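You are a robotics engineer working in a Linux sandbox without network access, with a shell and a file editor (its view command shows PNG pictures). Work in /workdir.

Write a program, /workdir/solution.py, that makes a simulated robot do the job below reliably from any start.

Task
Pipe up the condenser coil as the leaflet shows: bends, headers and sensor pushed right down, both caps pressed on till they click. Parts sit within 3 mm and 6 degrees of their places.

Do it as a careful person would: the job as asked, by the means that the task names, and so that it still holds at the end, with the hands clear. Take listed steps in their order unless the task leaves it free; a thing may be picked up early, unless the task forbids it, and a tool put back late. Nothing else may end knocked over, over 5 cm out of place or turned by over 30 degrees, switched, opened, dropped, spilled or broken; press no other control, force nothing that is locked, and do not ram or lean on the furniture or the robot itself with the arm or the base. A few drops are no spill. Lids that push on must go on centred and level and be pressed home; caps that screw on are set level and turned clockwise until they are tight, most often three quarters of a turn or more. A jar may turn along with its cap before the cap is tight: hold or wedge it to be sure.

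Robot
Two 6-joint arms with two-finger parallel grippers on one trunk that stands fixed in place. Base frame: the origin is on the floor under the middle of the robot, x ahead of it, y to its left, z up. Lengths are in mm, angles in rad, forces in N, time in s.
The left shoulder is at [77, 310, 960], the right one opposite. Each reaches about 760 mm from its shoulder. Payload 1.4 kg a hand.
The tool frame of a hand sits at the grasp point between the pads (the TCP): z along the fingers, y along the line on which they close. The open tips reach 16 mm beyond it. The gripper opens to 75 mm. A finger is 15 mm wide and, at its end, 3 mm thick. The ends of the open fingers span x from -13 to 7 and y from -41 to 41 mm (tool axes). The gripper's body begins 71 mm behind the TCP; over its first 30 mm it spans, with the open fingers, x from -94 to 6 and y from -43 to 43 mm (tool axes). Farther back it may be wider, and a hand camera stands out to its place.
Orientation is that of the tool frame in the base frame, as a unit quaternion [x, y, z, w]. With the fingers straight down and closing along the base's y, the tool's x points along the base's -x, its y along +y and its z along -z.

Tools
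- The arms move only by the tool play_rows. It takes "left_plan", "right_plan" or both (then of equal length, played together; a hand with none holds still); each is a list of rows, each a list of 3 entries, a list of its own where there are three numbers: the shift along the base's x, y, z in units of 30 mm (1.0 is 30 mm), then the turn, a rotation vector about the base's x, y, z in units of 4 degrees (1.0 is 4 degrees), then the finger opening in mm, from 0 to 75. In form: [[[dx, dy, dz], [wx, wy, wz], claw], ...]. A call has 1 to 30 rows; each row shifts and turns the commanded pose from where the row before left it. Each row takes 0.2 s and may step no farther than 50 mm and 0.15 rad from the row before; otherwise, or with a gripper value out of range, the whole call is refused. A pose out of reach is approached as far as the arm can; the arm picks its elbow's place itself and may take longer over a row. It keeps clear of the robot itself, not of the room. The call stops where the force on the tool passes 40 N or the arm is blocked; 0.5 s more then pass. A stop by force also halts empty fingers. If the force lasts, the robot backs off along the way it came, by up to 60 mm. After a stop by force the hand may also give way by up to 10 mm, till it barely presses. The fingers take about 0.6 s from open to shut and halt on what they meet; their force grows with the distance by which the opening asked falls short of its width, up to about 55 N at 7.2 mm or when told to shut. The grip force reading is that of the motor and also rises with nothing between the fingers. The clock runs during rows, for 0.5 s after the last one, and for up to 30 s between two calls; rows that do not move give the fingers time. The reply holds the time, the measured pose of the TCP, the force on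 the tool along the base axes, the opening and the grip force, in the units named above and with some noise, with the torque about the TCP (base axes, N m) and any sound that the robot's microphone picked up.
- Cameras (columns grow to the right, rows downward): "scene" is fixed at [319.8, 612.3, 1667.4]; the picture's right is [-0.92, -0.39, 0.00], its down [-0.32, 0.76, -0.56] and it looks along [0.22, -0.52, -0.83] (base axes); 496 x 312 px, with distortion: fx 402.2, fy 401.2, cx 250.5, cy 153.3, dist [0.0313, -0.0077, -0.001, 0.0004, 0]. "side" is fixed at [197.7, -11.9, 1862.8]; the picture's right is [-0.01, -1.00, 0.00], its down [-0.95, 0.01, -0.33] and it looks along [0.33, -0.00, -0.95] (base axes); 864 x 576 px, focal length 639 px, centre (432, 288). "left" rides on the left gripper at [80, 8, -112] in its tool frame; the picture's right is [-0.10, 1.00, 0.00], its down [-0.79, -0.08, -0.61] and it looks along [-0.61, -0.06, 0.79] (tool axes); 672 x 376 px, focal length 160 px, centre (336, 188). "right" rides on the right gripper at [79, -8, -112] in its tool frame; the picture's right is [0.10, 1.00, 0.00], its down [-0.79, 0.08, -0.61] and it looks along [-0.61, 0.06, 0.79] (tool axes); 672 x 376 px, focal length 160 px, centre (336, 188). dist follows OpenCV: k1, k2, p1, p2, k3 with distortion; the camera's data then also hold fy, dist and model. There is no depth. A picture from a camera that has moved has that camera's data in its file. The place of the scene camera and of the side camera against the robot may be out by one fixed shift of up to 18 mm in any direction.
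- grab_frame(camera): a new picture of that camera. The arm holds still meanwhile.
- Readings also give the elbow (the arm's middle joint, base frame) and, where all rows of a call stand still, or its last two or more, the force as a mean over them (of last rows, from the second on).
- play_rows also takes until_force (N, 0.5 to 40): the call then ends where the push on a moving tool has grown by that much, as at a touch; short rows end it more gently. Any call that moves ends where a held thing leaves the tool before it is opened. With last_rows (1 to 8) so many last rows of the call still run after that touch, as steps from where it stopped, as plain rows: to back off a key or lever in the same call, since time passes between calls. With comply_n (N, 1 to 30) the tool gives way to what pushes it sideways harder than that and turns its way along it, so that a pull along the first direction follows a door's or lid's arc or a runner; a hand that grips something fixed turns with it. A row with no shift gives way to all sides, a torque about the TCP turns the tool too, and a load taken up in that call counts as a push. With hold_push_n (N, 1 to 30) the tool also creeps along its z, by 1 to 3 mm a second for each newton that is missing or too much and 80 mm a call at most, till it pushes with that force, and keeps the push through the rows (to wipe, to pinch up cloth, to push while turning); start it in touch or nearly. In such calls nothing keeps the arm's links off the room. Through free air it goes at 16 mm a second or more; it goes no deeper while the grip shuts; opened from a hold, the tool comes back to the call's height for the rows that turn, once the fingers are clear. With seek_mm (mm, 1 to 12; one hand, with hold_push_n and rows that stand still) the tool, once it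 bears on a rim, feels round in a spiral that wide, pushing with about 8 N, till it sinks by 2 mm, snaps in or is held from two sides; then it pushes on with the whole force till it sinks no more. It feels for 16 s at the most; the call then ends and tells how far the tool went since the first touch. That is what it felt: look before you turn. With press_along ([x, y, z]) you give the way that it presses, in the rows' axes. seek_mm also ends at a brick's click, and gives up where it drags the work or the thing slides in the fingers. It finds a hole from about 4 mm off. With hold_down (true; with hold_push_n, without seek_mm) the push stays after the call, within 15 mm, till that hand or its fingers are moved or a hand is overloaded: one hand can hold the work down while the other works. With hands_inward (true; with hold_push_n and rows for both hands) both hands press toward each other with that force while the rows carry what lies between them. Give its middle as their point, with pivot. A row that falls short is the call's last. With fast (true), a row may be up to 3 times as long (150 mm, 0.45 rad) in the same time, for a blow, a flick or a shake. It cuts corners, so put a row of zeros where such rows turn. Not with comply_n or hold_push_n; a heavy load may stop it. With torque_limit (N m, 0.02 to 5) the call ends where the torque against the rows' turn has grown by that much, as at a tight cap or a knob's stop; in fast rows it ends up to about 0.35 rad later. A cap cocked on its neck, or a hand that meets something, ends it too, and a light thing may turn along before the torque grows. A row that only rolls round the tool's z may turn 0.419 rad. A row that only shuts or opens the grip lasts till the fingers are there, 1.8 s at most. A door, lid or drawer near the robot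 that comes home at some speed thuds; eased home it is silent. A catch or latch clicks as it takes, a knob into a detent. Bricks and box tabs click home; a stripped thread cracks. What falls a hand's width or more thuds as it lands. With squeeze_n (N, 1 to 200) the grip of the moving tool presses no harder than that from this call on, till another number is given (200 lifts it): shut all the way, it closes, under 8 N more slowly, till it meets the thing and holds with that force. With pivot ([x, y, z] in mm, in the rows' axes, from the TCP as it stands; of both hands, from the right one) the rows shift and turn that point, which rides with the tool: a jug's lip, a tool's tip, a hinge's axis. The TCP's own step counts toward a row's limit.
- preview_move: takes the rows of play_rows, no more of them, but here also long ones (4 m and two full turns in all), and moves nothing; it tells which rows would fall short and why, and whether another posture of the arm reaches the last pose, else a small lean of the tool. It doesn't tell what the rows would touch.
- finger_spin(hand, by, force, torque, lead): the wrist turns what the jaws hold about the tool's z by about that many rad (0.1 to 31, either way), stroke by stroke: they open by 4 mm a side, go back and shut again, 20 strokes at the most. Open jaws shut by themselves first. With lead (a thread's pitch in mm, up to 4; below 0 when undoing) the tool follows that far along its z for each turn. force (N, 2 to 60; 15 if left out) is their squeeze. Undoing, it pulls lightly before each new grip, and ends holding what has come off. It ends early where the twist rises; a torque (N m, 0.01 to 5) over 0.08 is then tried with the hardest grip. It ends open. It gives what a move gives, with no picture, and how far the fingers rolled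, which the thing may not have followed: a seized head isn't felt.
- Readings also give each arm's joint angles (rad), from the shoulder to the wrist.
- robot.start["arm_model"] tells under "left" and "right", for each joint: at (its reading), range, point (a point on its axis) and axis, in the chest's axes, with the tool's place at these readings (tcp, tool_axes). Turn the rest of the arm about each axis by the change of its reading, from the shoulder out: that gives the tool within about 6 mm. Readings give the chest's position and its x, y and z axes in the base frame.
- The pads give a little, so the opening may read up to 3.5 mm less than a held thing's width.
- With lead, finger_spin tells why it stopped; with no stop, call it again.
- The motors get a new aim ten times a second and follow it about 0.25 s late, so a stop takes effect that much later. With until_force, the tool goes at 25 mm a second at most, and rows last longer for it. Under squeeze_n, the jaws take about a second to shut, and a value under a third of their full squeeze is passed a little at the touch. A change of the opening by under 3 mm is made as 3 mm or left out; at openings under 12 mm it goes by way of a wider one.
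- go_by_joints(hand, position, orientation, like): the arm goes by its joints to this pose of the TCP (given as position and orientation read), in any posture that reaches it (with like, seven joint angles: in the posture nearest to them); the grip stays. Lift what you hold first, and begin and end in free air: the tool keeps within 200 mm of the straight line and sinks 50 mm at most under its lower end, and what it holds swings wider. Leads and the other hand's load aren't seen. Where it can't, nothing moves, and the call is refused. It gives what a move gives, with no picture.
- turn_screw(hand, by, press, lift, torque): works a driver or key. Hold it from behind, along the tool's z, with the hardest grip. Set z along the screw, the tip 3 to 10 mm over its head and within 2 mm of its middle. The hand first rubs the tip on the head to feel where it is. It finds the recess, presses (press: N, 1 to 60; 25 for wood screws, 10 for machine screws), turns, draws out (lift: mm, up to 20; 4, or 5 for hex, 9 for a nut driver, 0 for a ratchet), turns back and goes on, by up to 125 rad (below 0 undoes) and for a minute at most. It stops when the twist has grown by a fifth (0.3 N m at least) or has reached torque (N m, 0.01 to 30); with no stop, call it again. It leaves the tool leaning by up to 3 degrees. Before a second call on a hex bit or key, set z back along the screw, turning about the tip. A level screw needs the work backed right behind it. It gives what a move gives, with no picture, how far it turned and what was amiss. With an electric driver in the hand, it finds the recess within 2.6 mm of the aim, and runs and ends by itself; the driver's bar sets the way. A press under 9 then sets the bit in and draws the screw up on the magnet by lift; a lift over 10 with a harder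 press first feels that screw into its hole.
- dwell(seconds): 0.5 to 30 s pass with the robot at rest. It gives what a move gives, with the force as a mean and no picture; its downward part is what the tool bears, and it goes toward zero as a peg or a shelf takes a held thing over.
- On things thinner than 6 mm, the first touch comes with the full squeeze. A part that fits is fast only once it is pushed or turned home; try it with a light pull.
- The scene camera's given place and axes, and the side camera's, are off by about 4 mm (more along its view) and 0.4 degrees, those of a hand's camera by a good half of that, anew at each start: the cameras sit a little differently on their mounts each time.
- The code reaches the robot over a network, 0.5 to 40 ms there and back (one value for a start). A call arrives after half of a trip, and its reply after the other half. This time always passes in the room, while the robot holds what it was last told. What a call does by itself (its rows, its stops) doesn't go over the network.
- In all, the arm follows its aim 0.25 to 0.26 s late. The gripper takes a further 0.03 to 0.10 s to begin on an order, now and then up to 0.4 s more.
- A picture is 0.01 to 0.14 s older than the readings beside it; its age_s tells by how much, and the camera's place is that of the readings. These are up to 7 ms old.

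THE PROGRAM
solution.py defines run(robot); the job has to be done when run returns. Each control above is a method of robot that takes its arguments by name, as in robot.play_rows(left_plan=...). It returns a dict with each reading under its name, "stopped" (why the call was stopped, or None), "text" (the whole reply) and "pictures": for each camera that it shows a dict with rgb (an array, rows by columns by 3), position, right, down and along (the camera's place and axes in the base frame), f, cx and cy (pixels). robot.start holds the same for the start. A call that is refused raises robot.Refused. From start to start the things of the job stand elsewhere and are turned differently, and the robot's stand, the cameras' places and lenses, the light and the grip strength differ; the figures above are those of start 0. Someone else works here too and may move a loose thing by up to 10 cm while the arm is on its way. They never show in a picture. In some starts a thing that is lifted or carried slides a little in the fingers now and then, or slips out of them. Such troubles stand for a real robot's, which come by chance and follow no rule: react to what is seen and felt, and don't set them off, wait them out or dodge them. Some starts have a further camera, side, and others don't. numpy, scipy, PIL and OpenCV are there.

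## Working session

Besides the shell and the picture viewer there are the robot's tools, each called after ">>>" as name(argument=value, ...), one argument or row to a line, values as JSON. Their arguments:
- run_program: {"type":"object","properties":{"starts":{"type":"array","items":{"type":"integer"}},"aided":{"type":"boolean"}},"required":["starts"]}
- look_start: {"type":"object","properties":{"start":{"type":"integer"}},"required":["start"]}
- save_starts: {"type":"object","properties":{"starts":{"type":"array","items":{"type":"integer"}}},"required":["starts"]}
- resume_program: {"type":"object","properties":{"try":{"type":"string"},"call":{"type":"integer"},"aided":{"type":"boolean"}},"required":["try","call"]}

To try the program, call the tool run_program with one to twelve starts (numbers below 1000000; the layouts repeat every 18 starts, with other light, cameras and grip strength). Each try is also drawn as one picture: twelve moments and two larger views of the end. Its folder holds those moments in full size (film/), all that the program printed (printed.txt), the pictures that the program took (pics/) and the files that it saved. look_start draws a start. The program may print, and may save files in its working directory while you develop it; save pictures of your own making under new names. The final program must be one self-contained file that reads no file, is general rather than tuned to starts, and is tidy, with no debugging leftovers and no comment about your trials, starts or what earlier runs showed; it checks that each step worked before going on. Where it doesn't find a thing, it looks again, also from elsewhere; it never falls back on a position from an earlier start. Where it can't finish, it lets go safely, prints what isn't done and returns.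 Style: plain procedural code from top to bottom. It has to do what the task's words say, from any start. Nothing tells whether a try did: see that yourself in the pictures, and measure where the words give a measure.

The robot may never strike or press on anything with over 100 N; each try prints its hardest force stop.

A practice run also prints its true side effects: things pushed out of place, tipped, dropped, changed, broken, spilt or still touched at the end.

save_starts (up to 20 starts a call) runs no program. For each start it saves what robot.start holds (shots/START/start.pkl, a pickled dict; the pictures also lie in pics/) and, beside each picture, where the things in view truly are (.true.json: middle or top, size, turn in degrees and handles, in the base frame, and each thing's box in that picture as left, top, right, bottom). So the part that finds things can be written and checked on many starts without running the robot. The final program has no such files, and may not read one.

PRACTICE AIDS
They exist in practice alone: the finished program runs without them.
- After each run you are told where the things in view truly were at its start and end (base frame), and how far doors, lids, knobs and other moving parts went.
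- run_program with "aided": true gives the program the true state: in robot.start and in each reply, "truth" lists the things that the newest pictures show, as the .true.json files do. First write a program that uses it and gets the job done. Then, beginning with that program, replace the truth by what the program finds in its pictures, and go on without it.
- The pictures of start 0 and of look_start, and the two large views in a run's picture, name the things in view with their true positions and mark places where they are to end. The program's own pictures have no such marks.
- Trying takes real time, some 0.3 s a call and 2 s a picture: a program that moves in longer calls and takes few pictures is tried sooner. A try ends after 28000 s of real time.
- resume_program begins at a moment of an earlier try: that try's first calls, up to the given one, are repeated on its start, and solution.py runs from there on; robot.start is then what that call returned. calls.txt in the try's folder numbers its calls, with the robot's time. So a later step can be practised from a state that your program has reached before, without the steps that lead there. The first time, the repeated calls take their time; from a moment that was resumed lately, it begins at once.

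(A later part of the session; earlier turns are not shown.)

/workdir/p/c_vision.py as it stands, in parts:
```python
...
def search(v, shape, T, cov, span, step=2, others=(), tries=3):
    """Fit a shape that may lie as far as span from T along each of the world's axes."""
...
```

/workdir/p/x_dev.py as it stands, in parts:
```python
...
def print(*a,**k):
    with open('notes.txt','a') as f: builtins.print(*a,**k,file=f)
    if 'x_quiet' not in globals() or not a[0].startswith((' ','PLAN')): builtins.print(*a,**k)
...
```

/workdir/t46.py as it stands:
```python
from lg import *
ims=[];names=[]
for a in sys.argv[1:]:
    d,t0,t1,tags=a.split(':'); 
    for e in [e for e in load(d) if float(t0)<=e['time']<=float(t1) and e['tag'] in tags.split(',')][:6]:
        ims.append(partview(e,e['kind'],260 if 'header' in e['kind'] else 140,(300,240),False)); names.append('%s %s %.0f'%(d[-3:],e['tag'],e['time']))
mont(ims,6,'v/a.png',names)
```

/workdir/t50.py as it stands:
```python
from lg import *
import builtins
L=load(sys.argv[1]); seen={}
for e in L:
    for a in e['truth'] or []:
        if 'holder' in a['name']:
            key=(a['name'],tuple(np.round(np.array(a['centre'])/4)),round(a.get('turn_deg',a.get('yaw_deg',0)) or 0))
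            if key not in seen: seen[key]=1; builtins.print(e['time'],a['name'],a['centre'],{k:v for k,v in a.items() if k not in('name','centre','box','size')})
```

View /workdir/v/a.png

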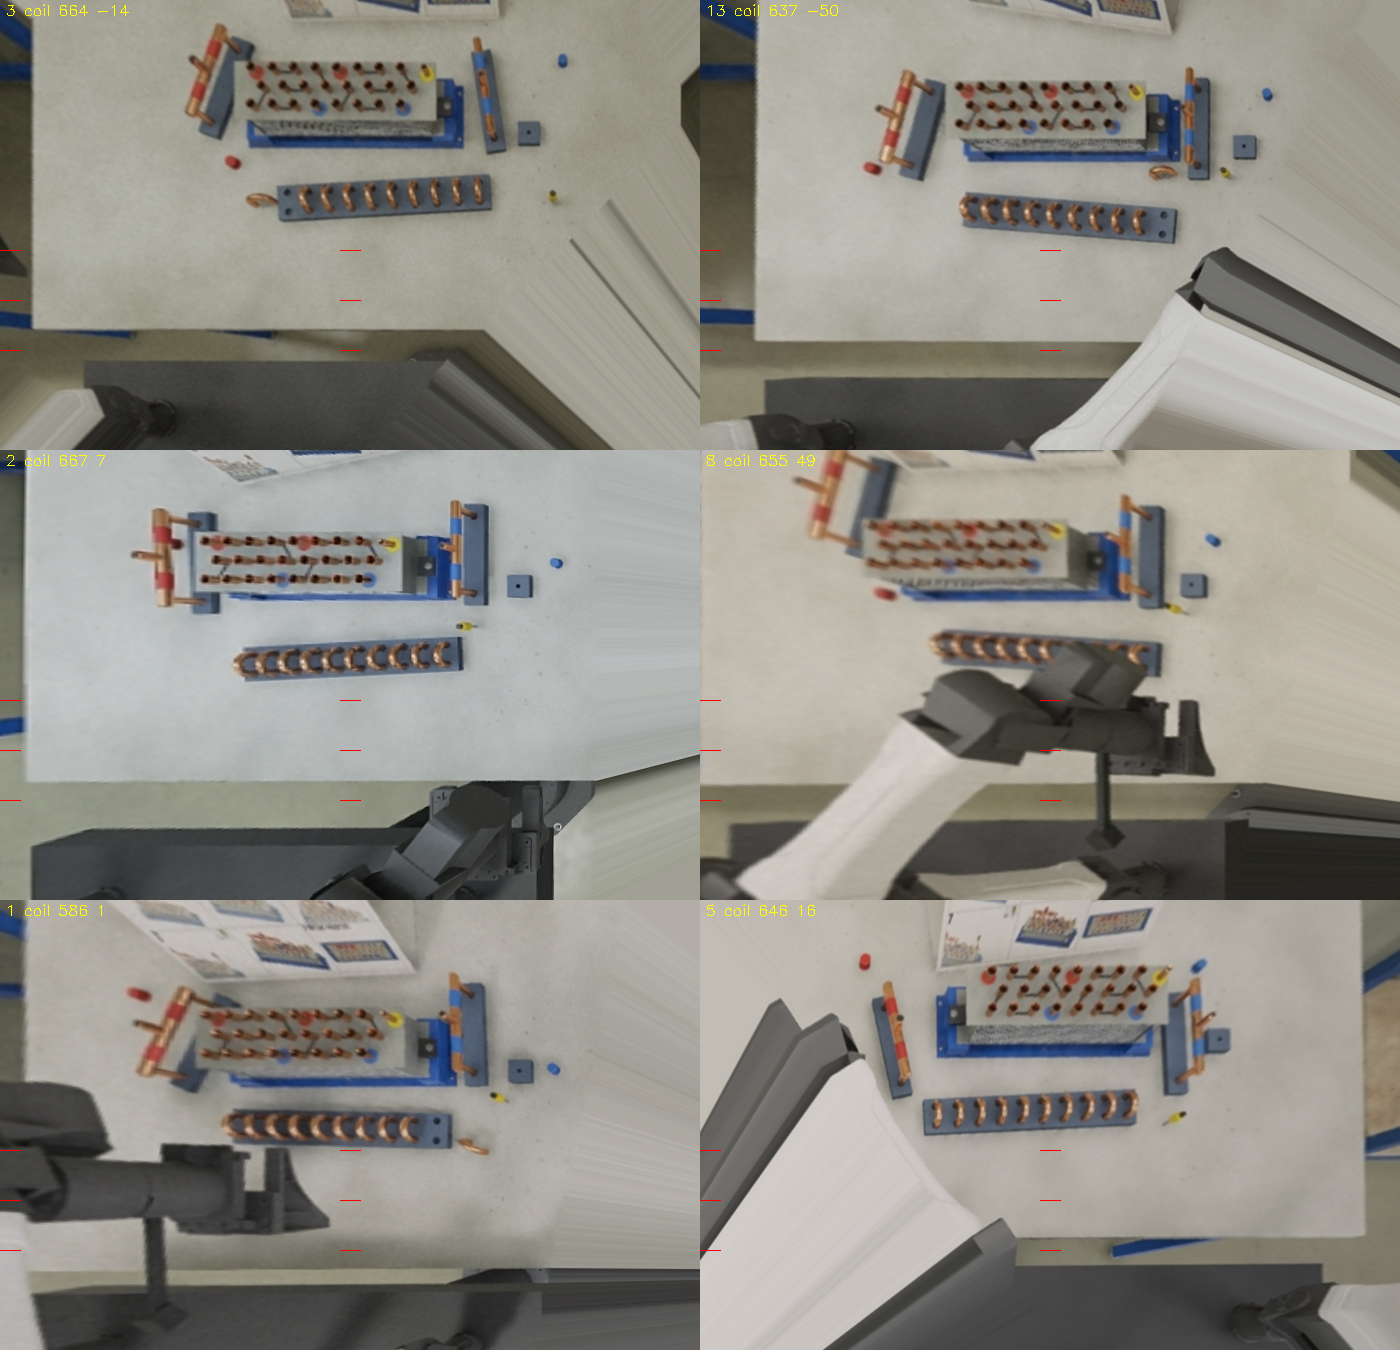

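```bash
cd /workdir; awk '/PLAN 811s/,/PLAN 1222s/' runs/034_start249/notes.txt | cut -c1-200; python3 t46.py 034_start249:811:905:held,pre; grep -h 'stood' runs/02[679]_start*/notes.txt runs/034*/notes.txt | wc -l; cat ed.py
```

```text
PLAN 811s VIA bend right 43 [515. 195. 747.] lean 0 tilt 54 cant 0 50.8 66.8 margin [12. 22.] gap [0. 6.] sight 1.0
    found 0.84 151 [0.63 0.91 0.79 0.   0.01 0.19]
    settle [ 1.34 -1.62 -1.18]
    found 0.83 139 [-0.44 -0.82 -1.44  0.04  0.01  0.1 ]
    settle [1.64 2.38 6.38]
    settle [1.14 1.41 0.4 ]
    settle [-1.88  1.64  0.76]
    settle [0.3 2.1 0. ]
    found 0.77 133 [-0.28 -0.43 -0.35  0.    0.02  0.04]
    aside [ 1.92 -1.41 -0.66]
    settle [1.77 0.53 0.43]
    settle [1.   1.05 1.1 ]
    found 0.76 129 [ 1.65 -0.43  0.4  -0.01 -0.01  0.01]
    aside [1.49 1.21 0.32]
    grip 49.4 50.8
    lifted [ -2.7   -5.28 -10.09]
    held False [0. 0. 0.] 0.78 177 [ 0.02 -0.3   0.1  -0.19 -0.21 -0.14] 49.4
    rest 271.8 [ 430. -240.  740.] 0.0
    held False [0. 0. 0.] 0.82 164 [-0.14 -0.1  -0.07  0.18  0.51  0.34] 49.4
    settle [-3.69 -1.89 -3.63]
    settle [0.02 0.17 0.54]
    held False [0. 0. 0.] 0.79 151 [-0.1  -0.24 -0.03  0.37 -0.07  0.33] 49.4
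    stood [-2.43 -1.31 -1.3 ] [0.52 0.49]
PLAN 896s  bend right 99 [ 428. -241.  740.] lean 0 tilt 57 cant 0 12.7 28.7 margin [24. 40.] gap [6. 6.] sight 1.0
    found 0.18 41 [ -2.47 -12.87   0.21  -0.01  -0.03  -0.18]
bend: the part is not where it was 900.6 []
    survey [('bend', 1)] inl 0.59 0.87 out 0.58 0.84 red 0.91 0.93 blu 0.93 0.99 sen 0.83 0.87
    maybe bend 0.6 [ 443.18 -210.17  744.27]
    stray bend 0.91 1001 [ 432.35 -235.2   746.08] [ 0.   -1.   -0.02] flat 0.9 989
PLAN 1032s VIA bend right 6 [ 432. -235.  746.] lean 91 tilt -33 cant -18 12.7 17.7 margin [21. 21.] gap [0. 0.] sight 1.0
    found 0.84 119 [-0.92 -0.34 -1.31  0.   -0.07 -0.02]
    settle [1.55 0.11 2.44]
    found 0.88 138 [ 0.41 -0.1  -0.24 -0.    0.05 -0.01]
    settle [-0.14  0.69  3.16]
    settle [ 0.22 -0.07  2.8 ]
    settle [0.74 0.18 3.45]
    settle [0.4  0.89 2.77]
    found 0.83 150 [-0.66  0.33  0.35  0.01 -0.08 -0.  ]
    aside [-0.93  1.2   2.73]
    settle [1.33 0.45 3.29]
    settle [1.67 0.58 3.02]
    settle [1.78 0.28 2.93]
    settle [1.3  0.73 3.45]
    found 0.84 152 [-0.08  0.19  0.35 -0.01  0.01 -0.01]
    aside [-0.77  1.62  3.03]
    settle [ 1.63 -0.09  3.3 ]
    settle [ 1.28 -0.02  3.55]
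    settle [1.53 0.41 3.19]
    settle [1.22 0.4  3.38]
    found 0.86 157 [-0.04  0.07 -0.12 -0.02 -0.03  0.  ]
    aside [-0.48  1.59  2.77]
    grip 11.1 12.7
    lifted [ -4.7   -0.83 -12.94]
    held False [0. 0. 0.] 0.57 95 [ 1.49 -0.69  1.23  0.3  -1.24  0.66] 11.1
    slid 0.55 98 False [1.09 0.45 3.2 ] [-0.51 -1.16  1.65]
    rest 157.8 [ 430. -240.  740.] 7.0
    held False [0. 0. 0.] 0.4 55 [ 1.25 -0.53  0.77  0.58  0.17  0.31] 11.1
    slid 0.46 75 False [-0.41 -1.24  2.36] [-0.07 -1.19  0.22]
    slid 0.84 120 True [-1.23 -2.37  3.62] [-3.22 -6.41 -0.82]
    settle [ -5.09  -2.19 -12.41]
    settle [-0.64 -0.1  -3.38]
    held False [0. 0. 0.] 0.78 114 [ 0.09 -0.44  0.08  0.21 -1.29 -0.83] 11.1
    stood [-3.23 -0.02 -1.76] [ 7.15 -1.8 ]
PLAN 1137s  bend right 102 [ 430. -241.  740.] lean 0 tilt 54 cant 0 12.7 28.7 margin [12. 30.] gap [6. 6.] sight 1.0
    found 0.93 228 [-0.01 -1.28 -0.6  -0.06 -0.02 -1.22]
    settle [-0.74  1.34  0.6 ]
    found 0.99 214 [ 0.53 -0.49  0.57 -0.05  0.05 -0.1 ]
    settle [ 1.63 -0.42 -0.94]
    settle [-0.15  0.4  -0.64]
    found 0.87 176 [0.07 0.2  0.25 0.03 0.01 0.04]
    aside [ 0.34 -1.61 -0.48]
    grip 11.1 12.7
    lifted [-1.05 -0.19 -1.31]
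    held True [-0.1   0.85  0.09] 0.7 141 [-0.1   1.27  0.03  1.61 -0.36  0.13] 11.1
    slid 0.72 144 False [ 0.73 -1.07  0.07] [ 1.57 -0.3   0.06]
    aim [-1.58 -0.69]
    settle [-0.82  0.12 -2.92]
    held True [-0.46 -1.63 -0.15] 0.7 130 [-0.16  1.33 -0.47  1.93 -0.13  0.12] 11.1
    slid 0.74 139 False [ 0.76 -1.11 -0.68] [2.01 0.14 0.1 ]
    hover [ 0.19 -2.23  7.01] [-0.09  0.47] 2.31
    settle [ 1.28 -1.33  0.03]
    settle [-0.69 -1.13 -3.13]
    settle [-0.89 -1.68 -3.05]
    held True [0.54 0.79 0.12] 0.72 129 [-0.09  1.35 -0.53  2.13 -0.23  0.23] 11.1
    slid 0.72 129 False [ 0.67 -1.14 -0.69] [ 2.25 -0.17  0.51]
    hover [-3.25  0.53 -2.92] [0.41 0.41] 3.3
    settle [-0.52 -0.49 -2.  ]
    held True [ 0.15 -1.28 -0.01] 0.73 132 [-0.08  1.3  -0.52  1.85  0.02  0.23] 11.1
    hover [ 0.07 -2.3  -0.41] [ 0.11 -0.25] 2.37
    settle [-0.13 -0.21 -0.44]
    held True [ 0.24 -1.19  0.07] 0.75 139 [-0.22  1.23 -0.2   1.71 -0.8   0.07] 11.1
    hover [-0.9   1.09  1.1 ] [0.8  0.23] 1.46
    sunk [ 0.32 -0.51  7.86] [-0.53 -0.1 ]
    sunk [ 0.75 -1.04  2.54] [-0.42 -0.1 ]
    held True [ 0.09 -1.07  0.05] 0.61 96 [ 0.03  0.36 -0.41  0.16 -0.03  0.34] 11.1
    slid 0.66 103 False [ 0.1  -0.31 -0.57] [ 0.33 -0.03  0.6 ]
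    centred [-0.61  1.03  1.23] [-0.37 -1.95] 1.23
    seen bend 1 True 0.96 169 [-0.16  0.1   0.34] [1.03 0.17]
PLAN 1222s  inlet header left 93 [698. 361. 745.] lean 0 tilt 56 cant 0 15.8 31.8 margin [34. 27.] gap [ 4. 12.] sight 1.0
40
s=None; name=None
def edit(f):
    global s,name
    if name: open(name,'w').write(s)
    name=f
    if f: s=open(f).read()
def sub(a,b,new):
    global s
    i=s.index(a); j=s.index(b,i) if b else len(s)
    s=s[:i]+new+s[j:]
def rep(a,b):
    global s
    assert a in s,a
    s=s.replace(a,b)
```

```bash
cd /workdir; for s in 248 241 237 243 245 238 249 247; do awk -v s=$s '/^PLAN/{h=($0~/header/)?substr($0,1,95):""} /lifted/&&h{print s,h,$0; h=""}' runs/034_start$s/notes.txt; done | sed 's/lean 0 //; s/cant 0 //' | cut -c1-150; for s in 248 241 237 243 245 249 247; do echo $s; python3 t50.py 034_start$s | grep -v bend | cut -c1-75; done
```

```text
248 PLAN 1122s  inlet header left 130 [667. 339. 745.] tilt 72 15.8 31.8 margin [32.      lifted [ -4.68  -1.13 -10.11]
248 PLAN 1313s  outlet header right 144 [ 668. -189.  745.] tilt 60 12.7 28.7 margin      lifted [ -4.19  -0.86 -13.71]
241 PLAN 959s  inlet header left 140 [598. 361. 746.] tilt 72 15.8 31.8 margin [15. 2     lifted [-4.96 -1.05 -9.63]
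241 PLAN 1115s VIA outlet header right 96 [ 744. -193.  745.] tilt 56 12.7 28.7 margi     lifted [ -5.46  -1.49 -10.31]
241 PLAN 1184s  outlet header right 111 [ 396. -241.  740.] tilt 48 12.7 28.7 margin      lifted [-4.25 -1.31 -4.58]
237 PLAN 1917s  inlet header left 90 [699. 238. 745.] tilt 68 15.8 31.8 margin [39. 2     lifted [ -6.51   1.19 -19.27]
237 PLAN 1992s  outlet header right 150 [ 677. -283.  745.] tilt 60 12.7 28.7 margin      lifted [ -5.88  -1.2  -11.47]
243 PLAN 859s  inlet header left 94 [636. 406. 745.] tilt 52 15.8 31.8 margin [25. 31     lifted [-5.08 -1.76 -7.07]
243 PLAN 948s  outlet header right 96 [ 685. -158.  746.] tilt 60 12.7 28.7 margin [2     lifted [-3.35 -0.83 -8.46]
245 PLAN 845s  inlet header left 93 [737. 364. 746.] tilt 56 15.8 31.8 margin [50. 37     lifted [ -7.35  -1.66 -15.73]
245 PLAN 940s  outlet header right 149 [ 592. -154.  746.] tilt 52 12.7 28.7 margin [     lifted [-1.98  0.52 -7.62]
238 PLAN 937s  inlet header left 65 [742. 398. 745.] tilt 76 15.8 31.8 margin [8. 7.]     lifted [ -4.23  -1.79 -22.53]
238 PLAN 1025s  outlet header right 148 [ 662. -155.  745.] tilt 60 12.7 28.7 margin      lifted [-1.82  1.32 -2.02]
238 PLAN 1222s VIA outlet header right 45 [ 701. -254.  760.] lean 99 tilt 40 15.9 31.9 marg     lifted [-10.49   1.67 -19.56]
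238 PLAN 1638s VIA outlet header right 156 [ 427. -238.  747.] lean 89 tilt 40 12.7 28.7 mar     lifted [-5.31 -0.29 -5.53]
238 PLAN 1708s  outlet header right 175 [ 429. -240.  740.] tilt 56 12.7 28.7 margin      lifted [-3.33 -0.69 -5.3 ]
238 PLAN 1947s  outlet header right 168 [627.  56. 841.] tilt 68 12.7 28.7 margin [46     lifted [ -3.73  -3.15 -13.85]
249 PLAN 1222s  inlet header left 93 [698. 361. 745.] tilt 56 15.8 31.8 margin [34. 2     lifted [ -5.94  -2.42 -12.75]
249 PLAN 1296s  outlet header right 88 [ 697. -173.  745.] tilt 60 12.7 28.7 margin [     lifted [-2.83  1.18 -9.91]
247 PLAN 987s  inlet header left 91 [645. 262. 746.] tilt 64 15.8 31.8 margin [26. 32     lifted [ -4.93  -1.62 -10.42]
247 PLAN 1078s  outlet header right 99 [ 649. -291.  745.] tilt 44 12.7 28.7 margin [     lifted [-2.8   0.35 -6.25]
248
27.5 header holder block [678.0, 357.0, 747.0] {'yaw': -83.0, 'tilt': 0, 'f
53.8 sensor holder block [620.0, -245.0, 747.0] {'yaw': -90.0, 'tilt': 0, '
462.4 header holder block [679.0, -170.0, 747.0] {'yaw': -96.0, 'tilt': 0, 
1169.2 header holder block [669.0, 356.0, 747.0] {'yaw': -84.0, 'tilt': 0, 
1590.0 header holder block [676.0, -171.0, 747.0] {'yaw': -96.0, 'tilt': 0,
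241
9.2 header holder block [599.0, 346.0, 747.0] {'yaw': -66.0, 'tilt': 0, 'fo
52.0 sensor holder block [620.0, -295.0, 747.0] {'yaw': -90.0, 'tilt': 0, '
911.6 header holder block [742.0, -208.0, 747.0] {'yaw': -94.0, 'tilt': 0, 
991.5 header holder block [594.0, 345.0, 747.0] {'yaw': -66.0, 'tilt': 0, '
1152.9 header holder block [735.0, -209.0, 747.0] {'yaw': -94.0, 'tilt': 0,
237
26.3 header holder block [708.0, 255.0, 747.0] {'yaw': -110.0, 'tilt': 0, '
52.6 sensor holder block [620.0, -345.0, 747.0] {'yaw': -90.0, 'tilt': 0, '
1885.4 header holder block [683.0, -265.0, 747.0] {'yaw': -81.0, 'tilt': 0,
1955.8 header holder block [697.0, 258.0, 747.0] {'yaw': -111.0, 'tilt': 0,
2432.2 header holder block [675.0, -266.0, 747.0] {'yaw': -80.0, 'tilt': 0,
243
27.4 header holder block [626.0, 411.0, 747.0] {'yaw': -82.0, 'tilt': 0, 'f
53.2 sensor holder block [620.0, -245.0, 747.0] {'yaw': -90.0, 'tilt': 0, '
234.3 header holder block [679.0, -152.0, 747.0] {'yaw': -89.0, 'tilt': 0, 
1052.2 header holder block [621.0, 409.0, 747.0] {'yaw': -83.0, 'tilt': 0, 
1266.8 header holder block [674.0, -152.0, 747.0] {'yaw': -88.0, 'tilt': 0,
245
26.3 header holder block [724.0, 366.0, 747.0] {'yaw': -116.0, 'tilt': 0, '
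35.6 header holder block [579.0, -152.0, 747.0] {'yaw': -94.0, 'tilt': 0, '
52.5 sensor holder block [620.0, -245.0, 747.0] {'yaw': -90.0, 'tilt': 0, '
896.6 header holder block [714.0, 364.0, 747.0] {'yaw': -117.0, 'tilt': 0, 
1268.9 header holder block [575.0, -151.0, 747.0] {'yaw': -94.0, 'tilt': 0,
249
26.8 header holder block [688.0, 376.0, 747.0] {'yaw': -96.0, 'tilt': 0, 'f
53.2 sensor holder block [620.0, -245.0, 747.0] {'yaw': -90.0, 'tilt': 0, '
315.4 header holder block [690.0, -159.0, 747.0] {'yaw': -91.0, 'tilt': 0, 
1255.5 header holder block [678.0, 373.0, 747.0] {'yaw': -97.0, 'tilt': 0, 
1599.1 header holder block [682.0, -161.0, 747.0] {'yaw': -91.0, 'tilt': 0,
247
25.9 header holder block [654.0, 249.0, 747.0] {'yaw': -105.0, 'tilt': 0, '
51.1 sensor holder block [620.0, -395.0, 747.0] {'yaw': -90.0, 'tilt': 0, '
189.4 header holder block [656.0, -303.0, 747.0] {'yaw': -90.0, 'tilt': 0, 
1183.9 header holder block [646.0, 250.0, 747.0] {'yaw': -106.0, 'tilt': 0,
1413.3 header holder block [652.0, -303.0, 747.0] {'yaw': -90.0, 'tilt': 0,
```

```bash
cd /workdir; python3 - <<'E'
import glob,re
for f in sorted(glob.glob('runs/02[4-9]_start*/notes.txt')+glob.glob('runs/03*_start*/notes.txt')):
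    B=open(f).read().split('PLAN ')[1:]
    for a,b in zip(B,B[1:]+['']):
        if 'stood' in a and ' bend ' in a.split('\n')[0]:
            h=a.split('\n')[0]; st=[l for l in a.split('\n') if 'stood' in l][-1]
            nxt=b.split('\n')
            print(f[5:17],re.search(r'tilt -?\d+',h).group(0),re.search(r'cant -?\d+ ([\d.]+)',h).group(1),'lying' if 'lean 9' in h or 'lean 8' in h else '',st.strip(),'| FELL' if len(nxt)>2 and 'not where' in nxt[2] or "('bend', 1)" in a.split('stood')[-1] else '')
E
```

```text
025_start111 tilt 0 12.7  stood [-2.18 -0.62 -2.89] [ 0.41 -0.12] 
025_start113 tilt 0 12.7  stood [-1.91  0.76 -2.57] [ 0.61 -0.06] 
026_start111 tilt 0 12.7  stood [-2.02 -0.41 -3.03] [0.39 0.09] 
026_start113 tilt 36 50.8  stood [-2.62  0.56 -0.49] [ 0.64 -0.15] 
027_start205 tilt 50 50.8  stood [-10.17  -0.6    1.14] [2.34 0.17] | FELL
027_start209 tilt 0 12.7  stood [-3.86  2.75 -0.73] [ 1.09 -0.28] 
027_start210 tilt 6 12.7  stood [-2.63  4.14 -0.22] [ 0.53 -0.85] 
027_start211 tilt 56 50.8  stood [-2.66  2.15 -4.37] [ 0.16 -1.08] | FELL
028_start217 tilt 19 12.7 lying stood [-5.43 -1.95 -2.83] [ 0.33 57.29] 
028_start217 tilt -18 50.8 lying stood [-0.78 -1.66 -0.74] [  0.17 -57.29] 
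028_start217 tilt -30 50.8 lying stood [ 0.3  -1.13 -0.62] [ 3.39 -6.21] 
029_start218 tilt 0 12.7  stood [-4.61  1.85 -2.66] [ 0.72 -0.5 ] 
029_start219 tilt 0 12.7  stood [ 0.58  1.51 -1.23] [-0.1  -0.38] 
029_start219 tilt 0 12.7  stood [-4.39 -0.95  0.42] [0.79 0.4 ] 
029_start221 tilt 0 12.7  stood [-0.61  0.43 -0.76] [ 0.06 -0.32] 
029_start221 tilt 0 12.7  stood [-1.46 -0.82 -0.93] [0.21 0.42] 
029_start223 tilt 0 12.7  stood [-1.84  1.24  0.28] [ 0.61 -0.11] 
029_start228 tilt 36 50.8  stood [-1.56  1.05  0.01] [ 0.09 -0.43] 
034_start237 tilt 0 12.7  stood [-0.92  2.52  0.68] [ 0.13 -0.38] 
034_start237 tilt 0 12.7  stood [-1.94  1.78 -0.95] [ 0.53 -0.31] 
034_start237 tilt 54 50.8  stood [-3.12 -0.94 -0.34] [0.61 0.43] | FELL
034_start237 tilt 3 12.7  stood [-2.72 -0.57 -0.97] [0.74 0.36] 
034_start237 tilt -32 50.8 lying stood [-2.33  1.25 -0.53] [ 6.34 -3.5 ] 
034_start237 tilt 48 50.8  stood [-0.95 -1.4  -0.63] [0.3  0.52] 
034_start241 tilt 0 12.7  stood [-3.83 -3.86 -2.34] [0.62 0.81] 
034_start243 tilt 0 12.7  stood [-1.23 -1.72  0.07] [0.37 0.41] 
034_start245 tilt 0 12.7  stood [-2.19  1.36 -0.49] [ 0.44 -0.61] 
034_start248 tilt 36 50.8  stood [-1.88 -0.22 -0.92] [0.36 0.29] 
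034_start248 tilt 0 12.7  stood [-0.34  1.22  0.77] [ 0.08 -0.41] 
034_start249 tilt 57 12.7  stood [-3.03 -0.81 -1.13] [0.6  0.02] 
034_start249 tilt 3 12.7  stood [-2.8  -0.92 -0.99] [0.34 0.26] 
034_start249 tilt 54 50.8  stood [-2.43 -1.31 -1.3 ] [0.52 0.49] | FELL
034_start249 tilt -33 12.7 lying stood [-3.23 -0.02 -1.76] [ 7.15 -1.8 ] 
```

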